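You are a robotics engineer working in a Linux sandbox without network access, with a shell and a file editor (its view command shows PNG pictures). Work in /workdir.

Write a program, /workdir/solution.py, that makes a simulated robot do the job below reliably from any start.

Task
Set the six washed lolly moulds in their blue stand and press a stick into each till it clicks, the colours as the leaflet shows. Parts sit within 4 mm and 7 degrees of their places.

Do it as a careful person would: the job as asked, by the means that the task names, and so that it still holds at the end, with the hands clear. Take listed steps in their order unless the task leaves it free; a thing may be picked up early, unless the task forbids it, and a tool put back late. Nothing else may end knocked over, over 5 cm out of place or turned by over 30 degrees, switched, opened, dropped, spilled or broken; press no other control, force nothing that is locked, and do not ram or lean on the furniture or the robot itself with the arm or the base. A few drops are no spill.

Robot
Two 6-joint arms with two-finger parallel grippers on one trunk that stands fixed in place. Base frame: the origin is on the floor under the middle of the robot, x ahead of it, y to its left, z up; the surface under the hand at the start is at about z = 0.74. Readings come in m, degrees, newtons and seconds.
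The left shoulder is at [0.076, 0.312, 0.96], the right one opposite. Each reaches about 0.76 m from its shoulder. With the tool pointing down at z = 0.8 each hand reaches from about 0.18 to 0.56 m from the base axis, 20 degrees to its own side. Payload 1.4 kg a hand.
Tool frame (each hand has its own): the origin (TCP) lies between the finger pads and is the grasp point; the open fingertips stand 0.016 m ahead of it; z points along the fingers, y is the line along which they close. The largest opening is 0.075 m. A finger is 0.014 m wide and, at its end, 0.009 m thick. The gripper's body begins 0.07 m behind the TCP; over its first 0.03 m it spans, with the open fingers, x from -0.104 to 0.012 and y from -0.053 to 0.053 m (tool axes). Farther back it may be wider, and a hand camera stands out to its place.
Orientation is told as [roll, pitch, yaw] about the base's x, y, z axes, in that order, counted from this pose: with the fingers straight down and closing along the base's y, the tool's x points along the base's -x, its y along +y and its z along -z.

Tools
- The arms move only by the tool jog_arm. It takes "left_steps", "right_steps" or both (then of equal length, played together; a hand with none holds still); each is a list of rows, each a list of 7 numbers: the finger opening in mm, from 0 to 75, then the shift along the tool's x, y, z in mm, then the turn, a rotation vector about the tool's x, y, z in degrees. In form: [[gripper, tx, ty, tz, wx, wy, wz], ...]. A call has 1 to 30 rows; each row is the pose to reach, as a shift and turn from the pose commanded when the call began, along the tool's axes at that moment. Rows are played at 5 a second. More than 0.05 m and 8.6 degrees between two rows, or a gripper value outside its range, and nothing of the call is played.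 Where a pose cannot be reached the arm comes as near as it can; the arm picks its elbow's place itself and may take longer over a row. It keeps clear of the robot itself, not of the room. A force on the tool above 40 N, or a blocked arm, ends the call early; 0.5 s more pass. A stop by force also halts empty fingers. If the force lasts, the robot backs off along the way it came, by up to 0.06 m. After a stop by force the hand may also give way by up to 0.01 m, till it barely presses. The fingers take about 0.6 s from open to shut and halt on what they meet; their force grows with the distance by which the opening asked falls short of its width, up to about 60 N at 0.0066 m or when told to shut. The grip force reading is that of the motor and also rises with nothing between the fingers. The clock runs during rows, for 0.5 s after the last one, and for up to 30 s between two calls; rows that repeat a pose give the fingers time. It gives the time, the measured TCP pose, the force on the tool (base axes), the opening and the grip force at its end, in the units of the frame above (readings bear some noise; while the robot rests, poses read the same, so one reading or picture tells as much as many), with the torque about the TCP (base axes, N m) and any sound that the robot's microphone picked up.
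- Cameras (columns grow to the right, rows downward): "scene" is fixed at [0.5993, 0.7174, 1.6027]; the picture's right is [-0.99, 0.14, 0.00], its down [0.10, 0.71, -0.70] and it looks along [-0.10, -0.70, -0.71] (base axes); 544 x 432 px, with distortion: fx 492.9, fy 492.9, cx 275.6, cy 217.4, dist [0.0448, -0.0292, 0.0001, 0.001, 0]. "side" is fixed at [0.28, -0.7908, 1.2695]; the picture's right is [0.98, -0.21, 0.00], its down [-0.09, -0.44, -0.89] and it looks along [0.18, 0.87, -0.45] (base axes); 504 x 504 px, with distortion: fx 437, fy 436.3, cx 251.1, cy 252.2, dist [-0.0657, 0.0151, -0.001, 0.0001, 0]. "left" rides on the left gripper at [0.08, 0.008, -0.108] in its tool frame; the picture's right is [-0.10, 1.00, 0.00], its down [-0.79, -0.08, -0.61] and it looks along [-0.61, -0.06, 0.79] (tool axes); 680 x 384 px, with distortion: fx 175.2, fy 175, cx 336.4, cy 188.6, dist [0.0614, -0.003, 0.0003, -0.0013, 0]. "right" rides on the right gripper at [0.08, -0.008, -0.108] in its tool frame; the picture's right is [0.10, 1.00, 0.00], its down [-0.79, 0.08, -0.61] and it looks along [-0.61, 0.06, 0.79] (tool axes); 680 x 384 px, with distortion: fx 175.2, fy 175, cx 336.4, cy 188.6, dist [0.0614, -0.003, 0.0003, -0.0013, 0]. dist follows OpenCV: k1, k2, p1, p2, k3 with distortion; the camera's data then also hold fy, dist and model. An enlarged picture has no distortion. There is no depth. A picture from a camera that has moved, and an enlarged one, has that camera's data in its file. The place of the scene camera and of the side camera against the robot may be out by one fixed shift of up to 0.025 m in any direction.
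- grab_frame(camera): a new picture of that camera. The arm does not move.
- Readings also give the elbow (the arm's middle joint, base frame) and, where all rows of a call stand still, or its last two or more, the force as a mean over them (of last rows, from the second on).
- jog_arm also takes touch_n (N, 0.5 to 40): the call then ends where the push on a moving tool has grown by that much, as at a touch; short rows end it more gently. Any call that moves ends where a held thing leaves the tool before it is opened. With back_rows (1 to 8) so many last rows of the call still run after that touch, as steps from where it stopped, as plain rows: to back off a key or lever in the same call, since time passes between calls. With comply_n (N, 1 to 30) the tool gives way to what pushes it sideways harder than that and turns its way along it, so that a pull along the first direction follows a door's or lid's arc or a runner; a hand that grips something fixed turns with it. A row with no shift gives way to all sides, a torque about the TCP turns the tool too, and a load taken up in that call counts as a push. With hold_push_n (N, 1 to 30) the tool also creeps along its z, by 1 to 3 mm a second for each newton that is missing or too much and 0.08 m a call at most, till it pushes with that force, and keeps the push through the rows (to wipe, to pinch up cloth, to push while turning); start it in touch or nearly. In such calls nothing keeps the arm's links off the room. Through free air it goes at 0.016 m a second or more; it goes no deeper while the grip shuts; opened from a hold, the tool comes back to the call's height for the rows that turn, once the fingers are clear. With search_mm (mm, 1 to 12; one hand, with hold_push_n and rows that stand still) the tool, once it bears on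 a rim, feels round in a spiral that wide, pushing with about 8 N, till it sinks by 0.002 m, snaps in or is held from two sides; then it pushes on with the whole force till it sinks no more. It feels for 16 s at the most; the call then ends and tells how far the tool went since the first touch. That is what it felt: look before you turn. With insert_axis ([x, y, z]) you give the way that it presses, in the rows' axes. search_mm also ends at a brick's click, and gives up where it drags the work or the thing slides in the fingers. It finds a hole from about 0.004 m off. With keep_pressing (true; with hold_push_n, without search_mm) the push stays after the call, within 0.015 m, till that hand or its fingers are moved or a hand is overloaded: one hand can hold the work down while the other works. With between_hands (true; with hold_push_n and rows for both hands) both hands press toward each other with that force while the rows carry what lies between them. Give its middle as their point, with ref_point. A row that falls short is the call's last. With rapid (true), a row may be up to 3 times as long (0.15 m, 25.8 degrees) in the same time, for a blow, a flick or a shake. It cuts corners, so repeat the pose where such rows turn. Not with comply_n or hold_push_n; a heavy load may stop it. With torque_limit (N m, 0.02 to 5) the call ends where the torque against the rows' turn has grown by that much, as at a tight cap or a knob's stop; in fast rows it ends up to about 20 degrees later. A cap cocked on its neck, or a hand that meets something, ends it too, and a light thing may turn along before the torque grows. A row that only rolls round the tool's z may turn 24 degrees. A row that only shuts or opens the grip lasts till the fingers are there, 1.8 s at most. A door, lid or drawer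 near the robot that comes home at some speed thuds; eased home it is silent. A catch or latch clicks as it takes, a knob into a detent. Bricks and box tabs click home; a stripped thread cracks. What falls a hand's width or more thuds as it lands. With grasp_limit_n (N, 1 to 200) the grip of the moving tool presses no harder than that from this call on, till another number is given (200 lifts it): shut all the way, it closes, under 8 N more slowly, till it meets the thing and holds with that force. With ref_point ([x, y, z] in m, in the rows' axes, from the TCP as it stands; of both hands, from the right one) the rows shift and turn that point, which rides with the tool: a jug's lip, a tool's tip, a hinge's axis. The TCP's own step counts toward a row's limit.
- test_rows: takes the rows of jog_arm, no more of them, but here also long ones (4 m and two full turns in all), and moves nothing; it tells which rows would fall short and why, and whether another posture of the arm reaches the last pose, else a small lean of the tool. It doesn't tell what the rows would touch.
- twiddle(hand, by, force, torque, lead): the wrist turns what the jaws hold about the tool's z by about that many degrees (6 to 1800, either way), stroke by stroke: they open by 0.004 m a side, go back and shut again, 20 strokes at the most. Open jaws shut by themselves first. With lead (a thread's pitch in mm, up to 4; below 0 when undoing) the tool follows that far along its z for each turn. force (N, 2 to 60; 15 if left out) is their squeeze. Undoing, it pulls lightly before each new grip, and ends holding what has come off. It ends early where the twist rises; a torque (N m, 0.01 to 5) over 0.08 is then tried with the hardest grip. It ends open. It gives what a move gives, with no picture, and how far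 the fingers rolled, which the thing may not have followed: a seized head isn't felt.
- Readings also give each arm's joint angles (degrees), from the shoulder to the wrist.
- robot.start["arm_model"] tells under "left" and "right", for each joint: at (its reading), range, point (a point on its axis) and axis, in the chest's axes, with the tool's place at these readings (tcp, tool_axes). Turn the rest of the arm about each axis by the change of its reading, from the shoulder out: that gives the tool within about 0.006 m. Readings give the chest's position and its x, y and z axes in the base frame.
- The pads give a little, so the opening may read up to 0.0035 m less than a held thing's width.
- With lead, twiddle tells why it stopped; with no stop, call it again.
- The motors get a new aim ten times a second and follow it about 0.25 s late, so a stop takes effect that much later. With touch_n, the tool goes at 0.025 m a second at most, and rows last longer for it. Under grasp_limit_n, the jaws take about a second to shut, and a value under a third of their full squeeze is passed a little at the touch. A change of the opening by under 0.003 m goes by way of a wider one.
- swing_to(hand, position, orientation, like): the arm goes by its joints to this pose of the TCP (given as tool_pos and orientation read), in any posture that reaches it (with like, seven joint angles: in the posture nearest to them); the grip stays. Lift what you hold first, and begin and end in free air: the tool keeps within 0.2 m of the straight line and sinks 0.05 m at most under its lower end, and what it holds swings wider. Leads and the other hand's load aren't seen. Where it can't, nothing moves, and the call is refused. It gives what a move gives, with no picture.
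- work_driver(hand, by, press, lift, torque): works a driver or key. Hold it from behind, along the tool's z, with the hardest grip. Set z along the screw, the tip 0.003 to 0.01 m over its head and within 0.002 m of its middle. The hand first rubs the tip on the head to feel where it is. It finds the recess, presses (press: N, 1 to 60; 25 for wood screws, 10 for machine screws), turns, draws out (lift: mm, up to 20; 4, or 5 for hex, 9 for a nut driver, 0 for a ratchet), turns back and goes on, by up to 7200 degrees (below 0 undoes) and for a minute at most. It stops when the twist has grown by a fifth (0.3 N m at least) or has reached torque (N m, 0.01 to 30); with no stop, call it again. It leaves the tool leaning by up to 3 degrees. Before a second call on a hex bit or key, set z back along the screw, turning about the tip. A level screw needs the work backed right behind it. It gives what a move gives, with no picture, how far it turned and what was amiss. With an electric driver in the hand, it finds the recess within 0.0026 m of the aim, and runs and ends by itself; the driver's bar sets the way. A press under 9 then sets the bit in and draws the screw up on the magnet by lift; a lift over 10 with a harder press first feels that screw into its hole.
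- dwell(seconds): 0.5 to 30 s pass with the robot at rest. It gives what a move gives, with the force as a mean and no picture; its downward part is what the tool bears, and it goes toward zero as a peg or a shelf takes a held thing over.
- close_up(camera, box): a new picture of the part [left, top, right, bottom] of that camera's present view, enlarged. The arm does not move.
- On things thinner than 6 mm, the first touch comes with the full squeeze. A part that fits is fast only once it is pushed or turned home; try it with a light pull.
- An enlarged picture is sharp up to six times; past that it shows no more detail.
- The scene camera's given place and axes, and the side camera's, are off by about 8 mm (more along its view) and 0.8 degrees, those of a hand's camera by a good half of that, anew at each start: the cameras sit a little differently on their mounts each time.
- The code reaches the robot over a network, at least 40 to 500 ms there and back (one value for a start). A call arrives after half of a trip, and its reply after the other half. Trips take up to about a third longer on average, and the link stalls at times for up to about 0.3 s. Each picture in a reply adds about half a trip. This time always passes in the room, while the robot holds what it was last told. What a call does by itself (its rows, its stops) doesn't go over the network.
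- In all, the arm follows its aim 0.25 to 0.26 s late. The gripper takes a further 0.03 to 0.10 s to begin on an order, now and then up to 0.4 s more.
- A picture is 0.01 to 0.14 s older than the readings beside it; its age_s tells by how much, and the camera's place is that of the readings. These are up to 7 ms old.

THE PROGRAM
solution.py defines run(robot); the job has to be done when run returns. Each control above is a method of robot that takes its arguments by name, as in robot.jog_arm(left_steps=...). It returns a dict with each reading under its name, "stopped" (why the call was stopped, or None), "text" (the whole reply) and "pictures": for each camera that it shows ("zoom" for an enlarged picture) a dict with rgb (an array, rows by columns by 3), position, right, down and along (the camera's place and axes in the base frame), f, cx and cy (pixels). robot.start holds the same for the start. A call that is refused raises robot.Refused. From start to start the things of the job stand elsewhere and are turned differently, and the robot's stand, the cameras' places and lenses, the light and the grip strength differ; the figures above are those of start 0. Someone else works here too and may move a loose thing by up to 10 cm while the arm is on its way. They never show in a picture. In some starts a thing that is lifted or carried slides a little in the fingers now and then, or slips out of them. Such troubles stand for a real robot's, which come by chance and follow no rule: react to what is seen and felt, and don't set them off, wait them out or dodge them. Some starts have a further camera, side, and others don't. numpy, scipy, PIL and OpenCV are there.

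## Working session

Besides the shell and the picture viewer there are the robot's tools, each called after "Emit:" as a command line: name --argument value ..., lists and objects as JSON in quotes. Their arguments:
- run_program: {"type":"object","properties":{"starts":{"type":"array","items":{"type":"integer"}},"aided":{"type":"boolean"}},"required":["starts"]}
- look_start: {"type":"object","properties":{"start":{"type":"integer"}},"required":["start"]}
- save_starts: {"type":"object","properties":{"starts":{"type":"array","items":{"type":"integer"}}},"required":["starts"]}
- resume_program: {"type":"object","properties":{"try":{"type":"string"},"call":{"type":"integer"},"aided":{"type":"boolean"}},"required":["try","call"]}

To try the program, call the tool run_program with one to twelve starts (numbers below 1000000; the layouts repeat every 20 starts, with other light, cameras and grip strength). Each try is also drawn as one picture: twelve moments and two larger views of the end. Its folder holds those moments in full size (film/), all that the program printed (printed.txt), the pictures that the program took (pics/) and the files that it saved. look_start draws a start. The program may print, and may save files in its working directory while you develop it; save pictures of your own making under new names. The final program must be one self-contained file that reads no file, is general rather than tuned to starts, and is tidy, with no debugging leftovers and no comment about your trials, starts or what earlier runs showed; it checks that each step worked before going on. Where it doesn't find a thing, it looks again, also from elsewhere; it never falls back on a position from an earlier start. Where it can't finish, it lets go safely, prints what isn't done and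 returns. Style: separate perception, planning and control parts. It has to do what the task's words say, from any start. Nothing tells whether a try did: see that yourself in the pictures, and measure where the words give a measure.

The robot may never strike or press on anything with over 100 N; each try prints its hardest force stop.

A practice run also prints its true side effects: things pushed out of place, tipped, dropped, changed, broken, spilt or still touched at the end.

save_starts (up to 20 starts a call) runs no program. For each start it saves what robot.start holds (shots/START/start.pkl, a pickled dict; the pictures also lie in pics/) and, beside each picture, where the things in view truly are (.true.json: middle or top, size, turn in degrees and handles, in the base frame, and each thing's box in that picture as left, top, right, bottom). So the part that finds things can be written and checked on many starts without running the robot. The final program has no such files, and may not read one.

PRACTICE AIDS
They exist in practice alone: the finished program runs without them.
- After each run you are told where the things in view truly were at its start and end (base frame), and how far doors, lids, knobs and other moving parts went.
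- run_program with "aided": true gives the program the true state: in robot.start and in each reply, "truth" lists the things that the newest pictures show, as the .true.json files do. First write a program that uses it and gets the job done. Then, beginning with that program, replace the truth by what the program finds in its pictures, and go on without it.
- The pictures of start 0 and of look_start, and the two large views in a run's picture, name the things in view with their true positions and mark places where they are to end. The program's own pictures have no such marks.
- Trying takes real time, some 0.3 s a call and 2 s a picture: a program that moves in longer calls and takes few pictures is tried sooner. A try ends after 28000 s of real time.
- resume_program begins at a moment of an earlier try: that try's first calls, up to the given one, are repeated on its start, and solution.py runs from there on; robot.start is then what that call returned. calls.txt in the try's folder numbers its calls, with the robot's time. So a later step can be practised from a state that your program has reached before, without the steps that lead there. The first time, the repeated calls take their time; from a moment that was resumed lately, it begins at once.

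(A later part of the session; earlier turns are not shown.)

View /workdir/view/a.png

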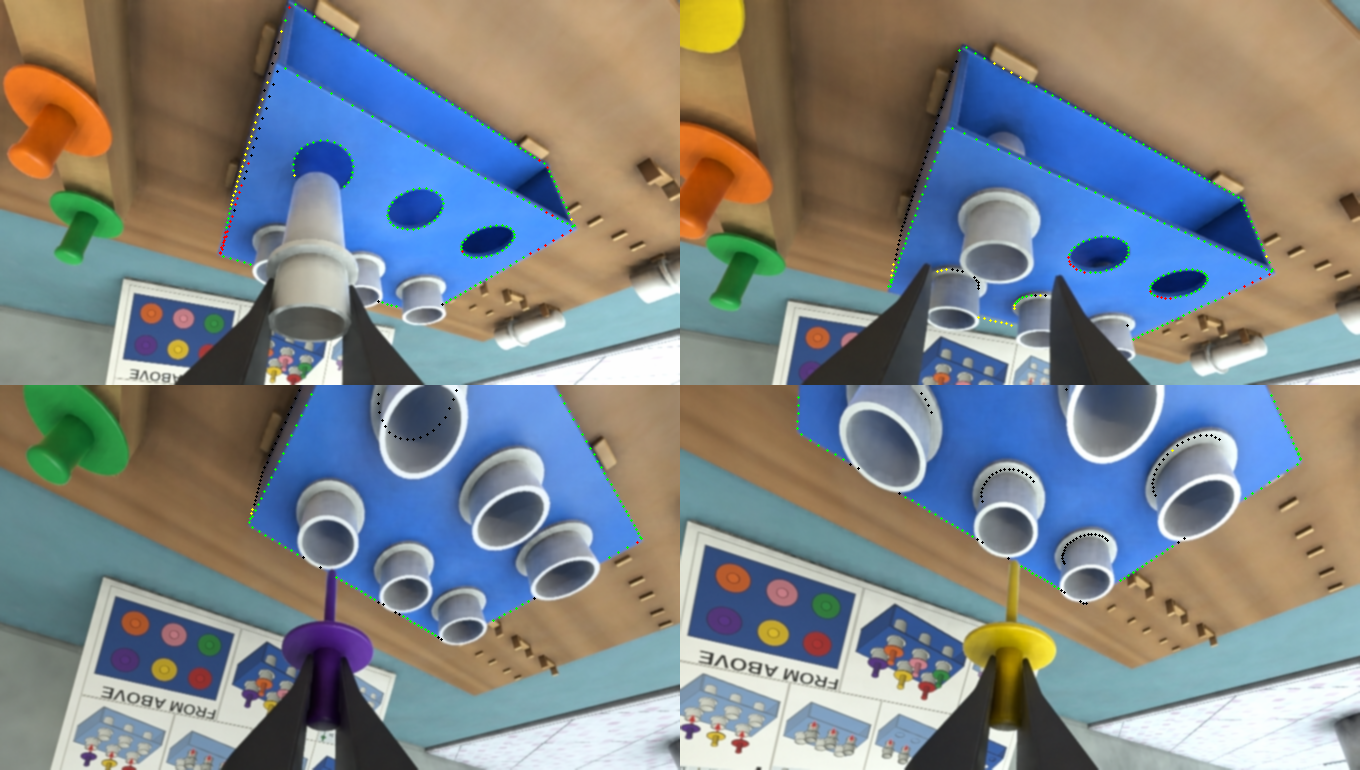

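```bash
cd /workdir && ls && wc -l src/* dev/* && cat src/1_geometry.py src/2_perception.py
```

```text
dev
pics
runs
shots
solution.py
src
start0
view
   462 src/1_geometry.py
   344 src/2_perception.py
   266 src/3_planning.py
   164 src/4_control.py
   356 src/5_job.py
    32 dev/base.py
    10 dev/build.sh
    30 dev/e1.py
    14 dev/e2.py
    30 dev/fake.py
   112 dev/fit0.py
    15 dev/g1.py
    36 dev/g2.py
    35 dev/g3.py
    13 dev/g4.py
    24 dev/g5.py
    22 dev/g6.py
    49 dev/g7.py
    53 dev/kin.py
    11 dev/lib.py
    16 dev/mos.py
    28 dev/prof.py
     4 dev/py
    57 dev/replay.py
    37 dev/show.py
    18 dev/sum.py
    28 dev/t1.py
    50 dev/wrap.py
    19 dev/x1.py
  2335 total
"""Set six lolly moulds in their stand and press a stick into each, coloured as the leaflet shows.

Both arms are calibrated against the stand through their hand cameras. Every part is located
by fitting its outline in a hand picture just before it is gripped and before it is put in.
A mould that lies on its side is picked by one hand and passed to the other, which holds it upright.

Lengths are in metres. A pose is a 4x4 matrix in the base frame. A part's own z axis points up
when the part is in its place, and its origin is the face on which it then rests.
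"""
from dataclasses import dataclass
from functools import lru_cache
from itertools import combinations, product

import cv2
import numpy as np
from scipy.spatial import ConvexHull
from scipy.spatial.transform import Rotation

# ======================================================================================
# Geometry
# ======================================================================================

MM = 1e-3
DEG = np.pi / 180
UP = np.array([0.0, 0.0, 1.0])
TOOL_DOWN = np.diag([-1.0, 1.0, -1.0])


def unit(v):
    v = np.asarray(v, float)
    return v / np.maximum(np.linalg.norm(v, axis=-1, keepdims=True), 1e-12)


def turn(rotvec):
    return Rotation.from_rotvec(rotvec).as_matrix()


def pose(rot=np.eye(3), pos=(0.0, 0.0, 0.0)):
    out = np.eye(4)
    out[:3, :3], out[:3, 3] = rot, pos
    return out


def inverse(T):
    return np.linalg.inv(T)


def place(T, points):
    """The points, given in the frame of T (one pose or a stack), in the frame around it."""
    moved = np.asarray(points, float) @ np.swapaxes(T[..., :3, :3], -1, -2)
    return moved + (T[..., None, :3, 3] if T.ndim > 2 else T[:3, 3])


def shifted(T, offset):
    out = T.copy()
    out[..., :3, 3] += offset
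    return out


def twisted(T, step):
    """T shifted by step[:3] and turned about its own origin by step[3:], in base axes."""
    return pose(turn(step[3:]) @ T[:3, :3], T[:3, 3] + step[:3])


def gap(A, B):
    """The shift and turn that twisted() needs to take A to B; works on stacks as well."""
    rot = B[..., :3, :3] @ np.swapaxes(A[..., :3, :3], -1, -2)
    return np.concatenate([B[..., :3, 3] - A[..., :3, 3], Rotation.from_matrix(rot).as_rotvec()], -1)


def angle(a, b):
    return np.arccos(np.clip(unit(a) @ unit(b), -1, 1))


def within(A, B, distance, tilt):
    """Whether two poses agree in their origins and their z axes."""
    return np.linalg.norm(A[:3, 3] - B[:3, 3]) < distance and angle(A[:3, 2], B[:3, 2]) < tilt


def swung(azimuth, tilt):
    """A rotation that leans the down direction by tilt (degrees) toward the azimuth."""
    return turn(azimuth * DEG * UP) @ turn([0, -tilt * DEG, 0])


def aim(azimuth, tilt):
    """The tool's axes when it leans by tilt from straight down toward the azimuth."""
    return swung(azimuth, tilt) @ TOOL_DOWN


def aligned(T, axis):
    """T turned the shortest way so that its z lies along the axis."""
    return twisted(T, np.r_[0, 0, 0, unit(np.cross(T[:3, 2], axis)) * angle(T[:3, 2], axis)])


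def squared(T):
    """The same axis as T, with its x in the upright plane through that axis."""
    axis = T[:3, 2]
    return pose(swung(np.arctan2(-axis[1], -axis[0]) / DEG, angle(axis, UP) / DEG), T[:3, 3])


def grid(*axes):
    return np.array(list(product(*axes)), float)


def steps(limit, step):
    return np.arange(-round(limit / step), round(limit / step) + 1) * step


def segment(a, b, spacing):
    """Evenly spread points between a and b, without the ends."""
    count = max(1, round(np.linalg.norm(b - a) / spacing))
    return a + ((np.arange(count) + 0.5) / count)[:, None] * (b - a)


def circle(radius, height, spacing):
    """Points of a circle round the z axis, and their radial directions."""
    around = np.linspace(0, 2 * np.pi, max(12, round(2 * np.pi * radius / spacing)), endpoint=False)
    radial = np.c_[np.cos(around), np.sin(around), 0 * around]
    return radius * radial + height * UP, radial


def edge_normals(eye, points, tangents, outward):
    """Normals of the planes through the eye and the edges, on their outward side."""
    normals = unit(np.cross(tangents, points - eye))
    return normals * np.sign(np.sum(normals * outward, -1, keepdims=True))


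class Lathe:
    """A solid of revolution about z, from a profile of (height, radius) in millimetres."""

    def __init__(self, profile):
        self.profile = np.array(profile, float) * MM
        self.low, self.high = self.profile[0, 0], self.profile[-1, 0]
        self.cones = [(a, b) for a, b in zip(self.profile, self.profile[1:]) if b[0] > a[0]]
        self.border = np.vstack([(self.low, 0), self.profile, (self.high, 0)])
        widest = self.profile[:, 1].max()
        self.corners = np.vstack([circle(1.04 * widest, s, 1)[0] for s in (self.low, self.high)])
        levels = np.arange(self.low, self.high, 8 * MM)
        rings = list(self.profile) + [(s, self.radius(s)) for s in levels]
        self.skin = np.vstack([circle(r, s, 9 * MM)[0] for s, r in rings])

    def above(self, height):
        """The piece of this solid over a height."""
        return Lathe(self.profile[self.profile[:, 0] >= height][1:] / MM)

    def radius(self, height):
        return np.interp(height, *self.profile.T)

    def distance(self, points):
        flat = np.stack([points[..., 2], np.hypot(points[..., 0], points[..., 1])], -1)
        nearest = np.inf
        for a, b in zip(self.border, self.border[1:]):
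            along = np.clip((flat - a) @ (b - a) / ((b - a) @ (b - a)), 0, 1)
            nearest = np.minimum(nearest, np.linalg.norm(flat - a - along[..., None] * (b - a), axis=-1))
        inside = (flat[..., 0] > self.low) & (flat[..., 0] < self.high) & (flat[..., 1] < self.radius(flat[..., 0]))
        return np.where(inside, -nearest, nearest)

    def blocks(self, eye, points, far=1.0, margin=0.0):
        """Whether each ray from the eye meets the solid within far times the way to its point."""
        ray = points - eye
        rise = np.where(np.abs(ray[:, 2]) < 1e-9, 1e-9, ray[:, 2])
        hit = np.zeros(len(points), bool)
        for (s0, r0), (s1, r1) in self.cones:
            slope = (r1 - r0) / (s1 - s0)
            ends = (s0 - margin - eye[2]) / rise, (s1 + margin - eye[2]) / rise
            first, last = np.maximum(np.minimum(*ends), 0), np.minimum(np.maximum(*ends), far)
            radius, growth = r0 + margin + slope * (eye[2] - s0), slope * ray[:, 2]
            a = ray[:, 0] ** 2 + ray[:, 1] ** 2 - growth ** 2
            b = ray[:, :2] @ eye[:2] - radius * growth
            c = eye[:2] @ eye[:2] - radius ** 2
            t = np.array([first, last, np.clip(-b / np.maximum(a, 1e-12), first, last)])
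            hit |= (last > first) & ((a * t * t + 2 * b * t + c).min(0) < 0)
        return hit

    def outline(self, eye, spacing):
        """Points of the silhouette as seen from the eye, with their edge normals."""
        points, tangents, outward = [], [], []
        bearing, away = np.arctan2(eye[1], eye[0]), max(np.hypot(eye[0], eye[1]), 1e-6)
        for ((s0, r0), (s1, r1)), side in product(self.cones, (1, -1)):
            slope = (r1 - r0) / (s1 - s0)
            around = bearing + side * np.arccos(np.clip((r0 + slope * (eye[2] - s0)) / away, -1, 1))
            radial = np.array([np.cos(around), np.sin(around), 0])
            line = segment(r0 * radial + s0 * UP, r1 * radial + s1 * UP, spacing)
            points.append(line)
            tangents.append(np.tile(slope * radial + UP, (len(line), 1)))
            outward.append(np.tile(radial, (len(line), 1)))
        for before, corner, after in zip(self.border, self.border[1:], self.border[2:]):
            bulge = unit(corner - before) + unit(corner - after)
            ring, radial = circle(corner[1], corner[0], spacing)
            points.append(ring)
            tangents.append(np.cross(UP, radial))
            outward.append(bulge[0] * UP + bulge[1] * radial)
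        points, tangents, outward = map(np.vstack, (points, tangents, outward))
        free = ~self.blocks(eye, points, 10.0, -0.02 * MM)
        return points[free], edge_normals(eye, points[free], tangents[free], outward[free])


class Hull:
    """The convex solid round some corner points."""

    def __init__(self, corners, spacing=15 * MM):
        hull = ConvexHull(corners)
        self.corners = hull.points[hull.vertices]
        self.planes = np.unique(hull.equations.round(6), axis=0)
        skin = [self.corners]
        for triangle in hull.points[hull.simplices]:
            n = int(np.linalg.norm(triangle - np.roll(triangle, 1, 0), axis=1).max() / spacing * 1.5) + 1
            skin.append(np.array([(i, j, n - i - j) for i in range(n + 1) for j in range(n + 1 - i)]) @ triangle / n)
        skin = np.vstack(skin)
        spread = np.unique(np.round(skin / spacing), axis=0, return_index=True)[1]
        self.skin = np.vstack([self.corners, skin[spread]])

    def distance(self, points):
        return (points @ self.planes[:, :3].T + self.planes[:, 3]).max(-1)

    def blocks(self, eye, points, far=1.0, margin=0.0):
        """Whether each ray from the eye meets the solid within far times the way to its point."""
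        rate = (points - eye) @ self.planes[:, :3].T
        rate = np.where(np.abs(rate) < 1e-9, 1e-9, rate)
        t = (margin - self.planes[:, 3] - self.planes[:, :3] @ eye) / rate
        return np.where(rate < 0, t, 0).max(1, initial=0) < np.where(rate > 0, t, far).min(1, initial=far)


class StandShape(Hull):
    """The stand: a box whose top has two rows of three holes. Its origin is the middle of the top."""

    HALF = (74 * MM, 108 * MM)
    HEIGHT = 66 * MM
    HOLE_RADIUS = 17.6 * MM
    HOLES = grid((36 * MM, -36 * MM), (68 * MM, 0, -68 * MM), (0,))

    def __init__(self):
        (a, b), h = self.HALF, self.HEIGHT
        super().__init__(grid((-a, a), (-b, b), (-h, 0)))
        self.top = np.array([(a, b, 0), (-a, b, 0), (-a, -b, 0), (a, -b, 0)])

    def outline(self, eye, spacing):
        """The rims of the top and of the holes, and the rest of the silhouette."""
        points, tangents, outward = [], [], []
        drop = self.HEIGHT * UP
        for a, b in zip(self.top, np.roll(self.top, 1, 0)):
            out = unit(a + b)
            for start, end, side, is_rim in ((a, b, out, True), (a, a - drop, np.sign(a), False),
                                             (a - drop, b - drop, out - UP, False)):
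                line = segment(start, end, 1.5 * spacing)
                if not is_rim:
                    line = line[~self.blocks(eye, line, 10.0, -0.1 * MM)]
                points.append(line)
                tangents.append(np.tile(end - start, (len(line), 1)))
                outward.append(np.tile(side, (len(line), 1)))
        ring, radial = circle(self.HOLE_RADIUS, 0, spacing)
        for hole in self.HOLES:
            points.append(hole + ring)
            tangents.append(np.cross(UP, radial))
            outward.append(-radial)
        points, tangents, outward = map(np.vstack, (points, tangents, outward))
        return points, edge_normals(eye, points, tangents, outward)


class FingerOutline:
    """The edges of both fingers that the hand's own camera sees against the room, in the tool frame."""

    EDGE = MM * np.array([(-49.6, 2.2, -32.9), (-7, -0.3, 12.8), (6.3, 0, 15.9), (6.9, 2.6, 15.6),
                          (6.8, 7.6, -11.5), (6.6, 24.4, -51.6)])
    OUTWARD = np.array([(0, -1, 0), (0, -1, 0), (1, 0, 1), (0, 1, 0), (0, 1, 0)], float)
    DENSITY = (0.4, 1, 4, 1, 0.5)

    def __init__(self, width):
        self.width = width

    def outline(self, eye, spacing):
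        points, tangents, outward = [], [], []
        for side in (1, -1):
            mirror = np.array([1, side, 1])
            edge = (self.EDGE + (0, self.width / 2, 0)) * mirror
            for a, b, out, density in zip(edge, edge[1:], self.OUTWARD * mirror, self.DENSITY):
                line = segment(a, b, spacing / density)
                points.append(line)
                tangents.append(np.tile(b - a, (len(line), 1)))
                outward.append(np.tile(out, (len(line), 1)))
        points, tangents, outward = map(np.vstack, (points, tangents, outward))
        return points, edge_normals(eye, points, tangents, outward)


FINGER = MM * np.array([(7, 0, 16), (-7, 0, 14), (7, 4, 16), (-7, 4, 14), (7, 9, 0), (7, 26, -52), (7, 26, -70),
                        (7, 0, -70), (-84, 0, -70), (-84, 14, -70)])
PALM = [Hull(MM * grid((-104, 12), (-53, 53), (-70, -100))),
        Hull(np.vstack([circle(38 * MM, z * MM, 30 * MM)[0] - (44 * MM, 0, 0) for z in (-100, -150)]), 25 * MM),
        Hull(np.vstack([circle(70 * MM, z * MM, 50 * MM)[0] - (44 * MM, 0, 0) for z in (-150, -270)]), 35 * MM),
        Hull(MM * np.vstack([grid((68, 98), (-22, 22), (-96, -126)), grid((-10,), (-8, 8), (-120, -140))]))]


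@lru_cache(None)
def fingers(opening_mm):
    finger = FINGER + (0, opening_mm * MM / 2, 0)
    return [Hull(finger, 7 * MM), Hull(finger * (1, -1, 1), 7 * MM)]


def hand_bodies(opening, tool=np.eye(4)):
    """Fingers, palm, wrist and camera of a hand at this pose."""
    return [Body(shape, tool) for shape in fingers(round(opening / MM)) + PALM]


@dataclass(frozen=True, eq=False)
class Kind:
    """A sort of part: its shape, the heights at which it is gripped, and how it may lie on a table."""
    name: str
    shape: Lathe
    head: float
    shank: float
    rest_tilts: tuple


MOULD = Kind("mould", Lathe([(-56, 11), (-54, 13.15), (0, 16.3), (0, 21.5), (3, 21.5), (3, 16.5), (29, 18)]),
             head=21 * MM, shank=-24 * MM, rest_tilts=(86,))
STICK = Kind("stick", Lathe([(-56, 1.5), (-53, 2.75), (-6, 2.75), (-6, 12.4), (-3, 14), (0, 14), (0, 22), (0.5, 22.45),
                             (2.5, 22.45), (2.5, 6.75), (33.2, 6.75), (35.2, 7.65), (38.7, 7.65), (40, 6.8)]),
             head=21 * MM, shank=-30 * MM, rest_tilts=(70, 112))
TOPS = {kind: kind.shape.above(0) for kind in (MOULD, STICK)}
STAND = StandShape()
RIM_HEIGHT = MOULD.shape.high
SURFACE_HEIGHT = 0.745


@dataclass(eq=False)
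class Body:
    shape: object
    pose: np.ndarray


@dataclass(eq=False)
class Part:
    kind: Kind
    colour: str
    pose: np.ndarray
    hole: int = None
    racked: bool = False

    @property
    def shape(self):
        return self.kind.shape

    @property
< truncated lines 383-555 >
...onvexPoly(self.open, shadow, 0)
            cv2.polylines(self.open, [shadow], True, 0, 5)

    @property
    def eye(self):
        return self.camera[:3, 3]

    def local(self, points):
        return (points - self.eye) @ self.camera[:3, :3]

    def project(self, points):
        local = self.local(points)
        return self.centre + self.focal * local[..., :2] / np.maximum(local[..., 2:], 1e-3)

    def ray(self, pixel):
        return self.camera[:3, :3] @ np.r_[(pixel - self.centre) / self.focal, 1]

    def at_height(self, pixel, height):
        """Where a pixel's ray meets a level plane; None where it does not."""
        ray = self.ray(pixel)
        return self.eye + ray * (height - self.eye[2]) / ray[2] if ray[2] < -0.1 and height < self.eye[2] else None

    def pixels_per_metre(self, point):
        return self.focal / max(self.local(point)[2], 0.03)

    def likeness(self, colour, slack=1.0):
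        """For each pixel, from 0 to 1, how much it looks like the colour; more slack lets more pass."""
        if (colour, slack) not in self.maps:
            if colour == "white":
                like = ramp(self.saturation, 0.26, 0.16) * ramp(self.value, 0.25, 0.55)
            elif colour == "black":
                like = ramp(self.value, 0.42, 0.30)
            else:
                hue, tolerance, saturation, value = COLOURS[colour]
                off = np.abs((self.hue - hue + 180) % 360 - 180) / slack
                like = ramp(off, tolerance, 0.7 * tolerance) * ramp(self.saturation * slack, *saturation)
                like *= ramp(self.value * slack ** 2, *value)
                if colour == "pink":
                    like *= ramp(self.saturation / slack, 0.66, 0.56)
            self.maps[colour, slack] = like.astype(np.float32)
        return self.maps[colour, slack]

    def contrast(self, colour):
        """As likeness(), but a part still stands out where it is shaded or tinted by its neighbours."""
        if colour in STICK_COLOURS:
            return (self.likeness(colour) + self.likeness(colour, 1.3) + self.likeness(colour, 1.8)) / 3
        return self.paleness if colour == "white" else self.likeness(colour)


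@dataclass
class Fit:
    """A pose found in a picture. Support is the share of the visible outline that was found there."""
    pose: np.ndarray
    covariance: np.ndarray
    support: float
    seen: float

    def good(self, support=0.6, seen=0.3):
        return self.support >= support and self.seen >= seen


def spread(shift, tilt, height=None, spin=None):
    """A pose's covariance from standard deviations: shifts in millimetres, turns in degrees."""
    return np.diag(np.r_[MM * np.array([shift, shift, height or shift]), DEG * np.array([tilt, tilt, spin or tilt])]) ** 2


def grip_spread(tool):
    """How a part may sit otherwise than thought between flat fingers."""
    axes = np.kron(np.eye(2), tool[:3, :3])
    return axes @ np.diag(np.r_[MM * np.array([5, 1.5, 5]), DEG * np.array([2, 6, 2])]) ** 2 @ axes.T


def in_sight(view, points, screens):
    """Which points are in the picture and not behind one of the screens."""
    visible = (view.local(points)[:, 2] > 0.02) & (sample(view.open, view.project(points)) > 0.5)
    nearer = points + 1.5 * MM * unit(view.eye - points)
    for body in screens:
        to_body = inverse(body.pose)
        visible &= ~body.shape.blocks(place(to_body, view.eye), place(to_body, nearer), margin=0.5 * MM)
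    return visible


def trace(view, shape, T, screens):
    """The visible outline of a shape: points, edge normals, and the share of the whole that it is."""
    spacing = np.clip(5 / view.pixels_per_metre(T[:3, 3]), 1.5 * MM, 4 * MM)
    points, normals = shape.outline(place(inverse(T), view.eye), spacing)
    points, normals = place(T, points), normals @ T[:3, :3].T
    visible = in_sight(view, points, screens)
    return points[visible], normals[visible], visible.mean()


def find_edges(view, colour, pixels, directions, reach):
    """For each outline pixel, the offset along its direction to the best edge, and whether there is one."""
    offsets = np.arange(-reach - 2.5, reach + 2.51, 0.5)
    lines = pixels[:, None] + offsets[:, None] * directions[:, None]
    shades, like = sample(view.image, lines), sample(view.contrast(colour), lines)
    slope = np.linalg.norm(shades[:, 2:] - shades[:, :-2], axis=2)
    before, here, after = slope[:, 3:-5], slope[:, 4:-4], slope[:, 5:-3]
    inner, outer, offsets = like[:, 1:-9], like[:, 9:-1], offsets[5:-5]
    gate = ramp(inner, 0.04, 0.3) * (0.25 + np.clip((inner - outer) / (inner + outer + 0.1), -0.15, 1))
    if colour == "blue":
        value = sample(view.value, lines)
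        gate *= (value[:, 1:-9] / np.maximum(value[:, :-9].max(1, keepdims=True), 0.05)) ** 2
    is_edge = (here >= before) & (here >= after) & (here > 2.5)
    score = is_edge * np.sqrt(here) * gate * np.exp(-(offsets / (1.2 * reach)) ** 2)
    best = np.arange(len(pixels)), score.argmax(1)
    bend = np.minimum(before[best] - 2 * here[best] + after[best], -1e-6)
    return offsets[best[1]] + 0.25 * (before[best] - after[best]) / bend, score[best] > 0


def refine(view, shape, colour, guess, doubt, screens=(), reach=3 * MM, expected=None):
    """Move a shape from the guess until its outline lies on the picture's edges."""
    T, expected = guess, guess if expected is None else expected
    prior = np.linalg.inv(doubt)
    widest = max(3.0, reach * view.pixels_per_metre(guess[:3, 3]))
    for search in np.round(np.r_[widest, np.geomspace(widest, 2, 6), 2] * 2) / 2:
        points, normals, seen = trace(view, shape, T, screens)
        if len(points) < 12:
            return Fit(T, doubt, 0.0, seen)
        across = (normals @ view.camera[:3, :3])[:, :2]
        length = np.maximum(np.linalg.norm(across, axis=1, keepdims=True), 0.1)
        offsets, found = find_edges(view, colour, view.project(points), across / length, search)
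        pull = normals * view.focal / (view.local(points)[:, 2:] * length)
        J = np.hstack([pull, np.cross(points - T[:3, 3], pull)])
        step, scale = np.zeros(6), max(0.6, search / 4)
        for _ in range(4):
            weight = found / (scale ** 2 + (offsets - J @ step) ** 2) / 2
            information = J.T @ (J * weight[:, None]) + prior
            step = np.linalg.solve(information, J.T @ (weight * offsets) + prior @ gap(T, expected))
        T = twisted(T, step)
    support = np.mean(found & (np.abs(offsets - J @ step) < max(1.0, 0.4 * MM * view.pixels_per_metre(T[:3, 3]))))
    return Fit(T, np.linalg.inv(information), support, seen)


def slide(view, shape, colour, guess, shifts, step, screens=()):
    """The shift of the guess that puts the most colour just inside its outline and the least outside."""
    points, normals, seen = trace(view, shape, guess, screens)
    if len(points) < 12:
        return 0.0, guess
    every = max(1, len(points) // 120)
    points, across = points[::every], unit((normals[::every] @ view.camera[:3, :3])[:, :2])
    depth = max(1.5, 0.7 * step * view.pixels_per_metre(guess[:3, 3]))
    pixels = view.project(points + shifts[:, None])
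    like = view.contrast(colour)
    score = sum(sample(like, pixels - k * depth * across) - sample(like, pixels + k * depth * across) for k in (0.5, 1))
    score = np.mean(score * sample(view.open, pixels), 1) / 2 * min(1, seen / 0.4)
    return score.max(), shifted(guess, shifts[score.argmax()])


def locate(view, shape, colour, guess, doubt, screens=(), span=9 * MM):
    """Find a shape that is within some distance of the guess."""
    step = max(span / 5, 1.5 * MM)
    shifts = grid(steps(span, step), steps(span, step), steps(span, 3 * step)) @ view.camera[:3, :3].T
    starts = [guess, slide(view, shape, colour, guess, shifts, step, screens)[1]]
    fits = [refine(view, shape, colour, start, doubt, screens, expected=guess) for start in starts]
    return max(fits, key=lambda fit: fit.support * min(fit.seen, 0.5))


def locate_held(view, part, tool, screens):
    """Find a part between the fingers, where it may have slid or swung."""
    best = None
    for swing in (0, 12, -12, 25, -25, 40, -40):
        guess = tool @ pose(turn([0, swing * DEG, 0])) @ inverse(tool) @ part.pose
        fit = locate(view, part.shape, part.colour, guess, grip_spread(tool), screens, 15 * MM)
        best = fit if best is None or fit.support > best.support + 0.05 else best
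        if best.good(0.75):
            break
    return best


def blobs(mask, smallest):
    """The outer contours of a mask's patches, the largest first."""
    contours = cv2.findContours(mask.astype(np.uint8), cv2.RETR_EXTERNAL, cv2.CHAIN_APPROX_NONE)[0]
    return sorted((c for c in contours if cv2.contourArea(c) >= smallest), key=cv2.contourArea, reverse=True)


def middle(contour):
    m = cv2.moments(contour)
    return np.array([m["m10"], m["m01"]]) / m["m00"]


def find_stand(view, screens=()):
    """The stand, anywhere in the picture, with its x axis pointing away from the robot; else None."""
    top, fits = SURFACE_HEIGHT + 5 * MM + STAND.HEIGHT, []
    shifts = grid(steps(48 * MM, 6 * MM), steps(48 * MM, 6 * MM), steps(24 * MM, 12 * MM))
    for contour in blobs(view.likeness("blue") > 0.5, 600)[:2]:
        spot = view.at_height(middle(cv2.convexHull(contour)), top - STAND.HEIGHT / 2)
        if spot is None:
            continue
        guesses = [pose(swung(heading, 0), np.r_[spot[:2], top]) for heading in range(-90, 90, 6)]
        ranked = sorted((slide(view, STAND, "blue", g, shifts, 8 * MM, screens) for g in guesses), key=lambda s: -s[0])
        for _, guess in ranked[:3]:
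            rough = refine(view, STAND, "blue", guess, spread(20, 4), screens, 12 * MM)
            fits.append(refine(view, STAND, "blue", rough.pose, spread(20, 4), screens, 4 * MM))
    fits = [fit for fit in fits if fit.good(0.55, 0.5)]
    if not fits:
        return None
    best = max(fits, key=lambda fit: fit.support)
    if best.pose[0, 0] < 0:
        best.pose = best.pose @ pose(swung(180, 0))
    return best


def read_plan(view):
    """The colours in the leaflet's view from above, back row first and each row from the left; else None."""
    blue, discs = view.likeness("blue"), []
    for colour in STICK_COLOURS:
        found = []
        for contour in blobs(view.likeness(colour) > 0.4, 40)[:8]:
            hull = cv2.convexHull(contour)
            if len(hull) < 5:
                continue
            centre, axes, _ = cv2.fitEllipse(hull)
            halo = centre + 1.35 * (hull[:, 0] - centre)
            oval = cv2.contourArea(contour) / max(np.pi * axes[0] * axes[1] / 4, 1)
            if 0.75 < oval < 1.1 and np.mean(sample(blue, halo) > 0.4) > 0.8:
                found.append(np.array(centre))
        discs.append(found)
    cells = grid((0, 1), (0, 1, 2))
    for centres in map(np.array, product(*discs)):
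        ray = view.ray(centres.mean(0))
        upward = unit(view.project(view.eye + ray + 0.01 * UP) - centres.mean(0))
        for row in combinations(range(6), 3):
            other = [i for i in range(6) if i not in row]
            rise = centres[list(row)].mean(0) - centres[other].mean(0)
            if unit(rise) @ upward < 0.3:
                continue
            rightward = centres @ (-rise[1], rise[0])
            order = sorted(row, key=rightward.__getitem__) + sorted(other, key=rightward.__getitem__)
            warp = cv2.findHomography(centres[order], cells)[0]
            if warp is not None and np.abs(cv2.perspectiveTransform(centres[None, order], warp)[0] - cells).max() < 0.06:
                return tuple(STICK_COLOURS[i] for i in order)
    return None


def rest_height(kind, tilt):
    """How high a part's origin is over the surface on which it rests with its axis tilted so."""
    heights, radii = kind.shape.profile.T
    return np.max(radii * np.sin(tilt * DEG) - heights * np.cos(tilt * DEG))


def filled(view, shape, colour, T, screens):
    """The share of a part's inside that has its colour, leaving out what is hidden."""
    heights = np.linspace(shape.low + 4 * MM, shape.high - 4 * MM, 16)
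    core = place(T, heights[:, None] * UP)
    across = unit(np.cross(T[:3, 2], core - view.eye)) * shape.radius(heights)[:, None]
    points = np.vstack([core + k * across for k in (-0.5, 0, 0.5)])
    points = points[in_sight(view, points, screens)]
    return np.mean(sample(view.likeness(colour), view.project(points)) > 0.3) if len(points) else 0.0


def find_parts(view, kind, colour, floors, screens, in_area, count):
    """Up to count parts of a colour, other than the screens, that lie or stand on one of the floors within an area."""
    found, screens = [], list(screens)
    mask = ((view.likeness(colour) > 0.5) & (view.open > 0)).astype(np.uint8)
    mask = cv2.morphologyEx(mask, cv2.MORPH_CLOSE, np.ones((3, 3), np.uint8))
    depth = cv2.distanceTransform(mask, cv2.DIST_L2, 3)
    attitudes = [(h, t) for t in kind.rest_tilts for h in range(0, 360, 15)] + [(0, 0), (0, 180)]
    shifts = grid(steps(32 * MM, 4 * MM), steps(32 * MM, 4 * MM), (0,))
    for _ in range(200):
        known = [body for body in screens if isinstance(body, Part) and body.colour == colour]
        for part in known:
            if view.local(part.pose[:3, 3])[2] > 0.08:
                cv2.fillConvexPoly(depth, cv2.convexHull(view.project(cloud([part])).astype(np.int32)), 0)
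        _, thickness, _, seed = cv2.minMaxLoc(depth)
        if thickness < 2 or len(found) >= count:
            break
        cv2.circle(depth, seed, int(2 * thickness) + 2, 0, -1)
        trials = []
        for floor, (heading, tilt) in product(floors, attitudes):
            spot = view.at_height(np.array(seed), floor + rest_height(kind, tilt))
            if spot is not None and in_area(spot) and 5 * MM < thickness / view.pixels_per_metre(spot) < 35 * MM:
                part = Part(kind, colour, pose(swung(heading, tilt), spot), racked=kind is STICK and tilt == 0)
                score, part.pose = slide(view, part.seen_shape, colour, part.pose, shifts, 4 * MM, screens)
                trials.append((score, part))
        fits = []
        for score, part in sorted(trials, key=lambda trial: -trial[0])[:4]:
            if score < 0.2:
                break
            doubt, shape = spread(10, 1 if part.racked else 8, 4), part.seen_shape
            fit = refine(view, shape, colour, part.pose, doubt, screens, 5 * MM)
            fit = refine(view, shape, colour, fit.pose, doubt, screens, expected=part.pose)
            part.pose = squared(fit.pose)
            if fit.good(0.65, 0.6) and filled(view, shape, colour, fit.pose, screens) > 0.8:
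                fits.append((fit.support + score, part))
        if fits:
            part = max(fits, key=lambda fit: fit[0])[1]
            if all(np.linalg.norm(other.pose[:3, 3] - part.pose[:3, 3]) > 25 * MM for other in known):
                found.append(part)
                screens.append(part)
    return found
```

```bash
cd /workdir && sed -n 378,462p src/1_geometry.py; sed -n 1,100p src/2_perception.py
```

```text
        self.twists[:, :3, :3] = np.cross(np.eye(3), self.axes[:, None])
        self.twists[:, :3, 3] = np.cross(self.points, self.axes)
        self.tool = chest @ pose(Rotation.from_matrix(np.array(model["tool_axes"]).T).as_matrix(), model["tcp"])
        self.calibration = self.PRIOR.copy()
        self.sightings = []

    def read(self, q):
        """The tool's poses by the motors, with a point and the axis of each joint, for a stack of angles."""
        turned = (q - self.home)[..., None, None]
        links = np.eye(4) + np.sin(turned) * self.twists + (1 - np.cos(turned)) * (self.twists @ self.twists)
        for j in range(1, 6):
            links[:, j] = links[:, j - 1] @ links[:, j]
        points = np.einsum("njab,jb->nja", links[..., :3, :3], self.points) + links[..., :3, 3]
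        return links[:, 5] @ self.tool, points, np.einsum("njab,jb->nja", links[..., :3, :3], self.axes)

    def true(self, q, calibration=None):
        """As read(), but where the tool truly is."""
        c = self.calibration if calibration is None else calibration
        tool, points, axes = self.read(q)
        weight = place(tool, [(-44 * MM, 0, -130 * MM)])
        levers = np.sum(np.cross(weight - points, -UP) * axes, -1)
        tool, points, axes = self.read(q + c[:6] + c[6:12] * levers)
        tilt = turn(c[15:18])
        foot = pose(tilt, self.points[0] - tilt @ self.points[0] + c[12:15])
        return foot @ tool @ pose(turn(c[18:21])), points, axes

    def joints_at(self, reading, q):
        """The joint angles near q that give exactly this read pose."""
        return self._descend(self.read, reading[None], q[None], self.limits + (-0.1, 0.1), 4)[0][0]

    def solve(self, goals, spare=1.0):
        """Joint angles for a stack of true poses, and which are in reach with some of the margin to spare."""
        wrist = place(goals, [(-44 * MM, 0, -200 * MM)])[:, 0] - self.points[0]
        at_home = place(self.tool, (-44 * MM, 0, -200 * MM)) - self.points[0]
        swing = np.arctan2(wrist[:, 1], wrist[:, 0]) - np.arctan2(at_home[1], at_home[0])
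        q = np.tile(DEG * np.array([0, 25, 95, 25, 90, 0]), (len(goals), 1))
        q[:, 0] = self.home[0] + swing * np.sign(self.axes[0, 2])
        return self._descend(self.true, goals, q, self.limits + spare * self.LIMIT_MARGIN * (1, -1), 30)

    @staticmethod
    def _descend(forward, goals, q, limits, rounds):
        q, weights = q.copy(), np.array([1, 1, 1, 0.2, 0.2, 0.2])
        left, misses = np.arange(len(q)), np.full(len(q), np.inf)
        for _ in range(rounds):
            tool, points, axes = forward(q[left])
            error = gap(tool, goals[left]) * weights
            J = np.concatenate([np.cross(axes, tool[:, None, :3, 3] - points), axes], -1) * weights
            step = np.linalg.solve(J @ np.swapaxes(J, 1, 2) + 2e-5 * np.eye(6), J @ error[..., None])[..., 0]
            step /= np.maximum(1, np.abs(step).max(1, keepdims=True) / 0.4)
            q[left] = np.clip(q[left] + step, *limits.T)
            before, misses[left] = misses[left], np.linalg.norm(error, axis=1)
            left = left[(misses[left] > 0.1 * MM) & (misses[left] < 0.97 * before)]
            if not len(left):
                break
        return q, misses < 0.3 * MM

    def ease(self, q):
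        """From 0 to 1, how far each posture of a stack keeps from the joints' limits."""
        slack = np.minimum(q - self.limits[:, 0] - self.LIMIT_MARGIN[:, 0],
                           self.limits[:, 1] - self.LIMIT_MARGIN[:, 1] - q)
        return np.clip(slack.min(-1) / (15 * DEG), 0, 1)

    def bearing(self, point):
        """The azimuth of a point, in degrees, from the arm's foot."""
        return np.arctan2(point[..., 1] - self.points[0, 1], point[..., 0] - self.points[0, 0]) / DEG

    def learn(self, q, tool, covariance):
        """Refit the calibration, given that the tool was seen at this true pose with these angles."""
        play = np.diag(np.r_[[0.5 * MM] * 3, [0.13 * DEG] * 3] ** 2)
        self.sightings.append((q, tool, np.linalg.inv(np.linalg.cholesky(covariance + play))))
        qs, tools, whiten = map(np.array, zip(*self.sightings))

        def misfit(c):
            return (whiten @ gap(tools, self.true(qs, c)[0])[..., None])[..., 0]

        for _ in range(4):
            c = self.calibration
            r = misfit(c)
            trust = np.repeat(1 / np.sqrt(1 + np.sum(r ** 2, 1) / 30), 6)
            J = np.array([(misfit(c + 1e-2 * d) - r).ravel() / 1e-2 for d in np.diag(self.SPREAD)]).T
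            A = np.vstack([J * trust[:, None], np.eye(len(c))])
            b = np.r_[r.ravel() * trust, (c - self.PRIOR) / self.SPREAD]
            self.calibration = c - self.SPREAD * np.linalg.lstsq(A, b, rcond=None)[0]


# ======================================================================================
# Perception
# ======================================================================================

# Hue and its tolerance in degrees, then the ramps over saturation and brightness.
COLOURS = {
    "red": (359, 12, (0.55, 0.68), (0.15, 0.25)),
    "orange": (22, 13, (0.66, 0.76), (0.40, 0.55)),
    "yellow": (50, 12, (0.55, 0.68), (0.30, 0.45)),
    "green": (137, 32, (0.35, 0.50), (0.12, 0.20)),
    "purple": (275, 28, (0.35, 0.50), (0.12, 0.20)),
    "pink": (344, 20, (0.18, 0.26), (0.40, 0.55)),
    "blue": (220, 20, (0.35, 0.50), (0.08, 0.15)),
}
STICK_COLOURS = ("red", "orange", "yellow", "green", "purple", "pink")


def ramp(x, low, high):
    return np.clip((x - low) / (high - low), 0, 1)


def sample(image, uv):
    flat = uv.reshape(-1, uv.shape[-2], 2).astype(np.float32)
    values = cv2.remap(image, flat[..., 0], flat[..., 1], cv2.INTER_LINEAR, borderMode=cv2.BORDER_REPLICATE)
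    return values.reshape(uv.shape[:-1] + image.shape[2:])


def white_balance(rgb):
    """Channel gains that make the brightest nearly grey things in a picture neutral."""
    pixels = rgb.reshape(-1, 3).astype(np.float32)
    low, high = pixels.min(1), pixels.max(1)
    grey = pixels[(low > 0.72 * high) & (high < 248) & (low > 100)]
    if len(grey) < 100:
        return np.ones(3, np.float32)
    white = np.median(grey[grey.min(1) >= np.percentile(grey.min(1), 80)], 0)
    return (white.mean() / white).astype(np.float32)


class View:
    """An undistorted picture with the pose of its camera; what the own hand covers counts as unseen."""

    def __init__(self, picture, camera, gains, own_hand=()):
        self.camera, self.focal = camera, picture["f"]
        self.centre = np.array([picture["cx"], picture["cy"]])
        self.image = cv2.GaussianBlur(picture["rgb"].astype(np.float32), (0, 0), 0.8)
        balanced = np.where(self.image.min(2, keepdims=True) > 245, self.image, self.image * gains)
        self.hue, self.saturation, self.value = cv2.split(cv2.cvtColor(balanced / 255, cv2.COLOR_RGB2HSV))
        self.paleness = np.minimum(balanced.min(2) / 255, 1) * ramp(self.saturation, 0.75, 0.25)
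        self.maps = {}
        self.open = np.zeros(self.image.shape[:2], np.float32)
        self.open[4:-4, 4:-4] = 1
        for corners in own_hand:
            shadow = cv2.convexHull(self.project(corners).round().astype(np.int32))
            cv2.fillConvexPoly(self.open, shadow, 0)
            cv2.polylines(self.open, [shadow], True, 0, 5)

    @property
    def eye(self):
        return self.camera[:3, 3]

    def local(self, points):
        return (points - self.eye) @ self.camera[:3, :3]

    def project(self, points):
        local = self.local(points)
        return self.centre + self.focal * local[..., :2] / np.maximum(local[..., 2:], 1e-3)

    def ray(self, pixel):
        return self.camera[:3, :3] @ np.r_[(pixel - self.centre) / self.focal, 1]

    def at_height(self, pixel, height):
        """Where a pixel's ray meets a level plane; None where it does not."""
        ray = self.ray(pixel)
        return self.eye + ray * (height - self.eye[2]) / ray[2] if ray[2] < -0.1 and height < self.eye[2] else None

    def pixels_per_metre(self, point):
        return self.focal / max(self.local(point)[2], 0.03)

    def likeness(self, colour, slack=1.0):
        """For each pixel, from 0 to 1, how much it looks like the colour; more slack lets more pass."""
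        if (colour, slack) not in self.maps:
            if colour == "white":
                like = ramp(self.saturation, 0.26, 0.16) * ramp(self.value, 0.25, 0.55)
            elif colour == "black":
                like = ramp(self.value, 0.42, 0.30)
            else:
                hue, tolerance, saturation, value = COLOURS[colour]
                off = np.abs((self.hue - hue + 180) % 360 - 180) / slack
                like = ramp(off, tolerance, 0.7 * tolerance) * ramp(self.saturation * slack, *saturation)
                like *= ramp(self.value * slack ** 2, *value)
                if colour == "pink":
                    like *= ramp(self.saturation / slack, 0.66, 0.56)
            self.maps[colour, slack] = like.astype(np.float32)
        return self.maps[colour, slack]

    def contrast(self, colour):
        """As likeness(), but a part still stands out where it is shaded or tinted by its neighbours."""
        if colour in STICK_COLOURS:
            return (self.likeness(colour) + self.likeness(colour, 1.3) + self.likeness(colour, 1.8)) / 3
        return self.paleness if colour == "white" else self.likeness(colour)
```

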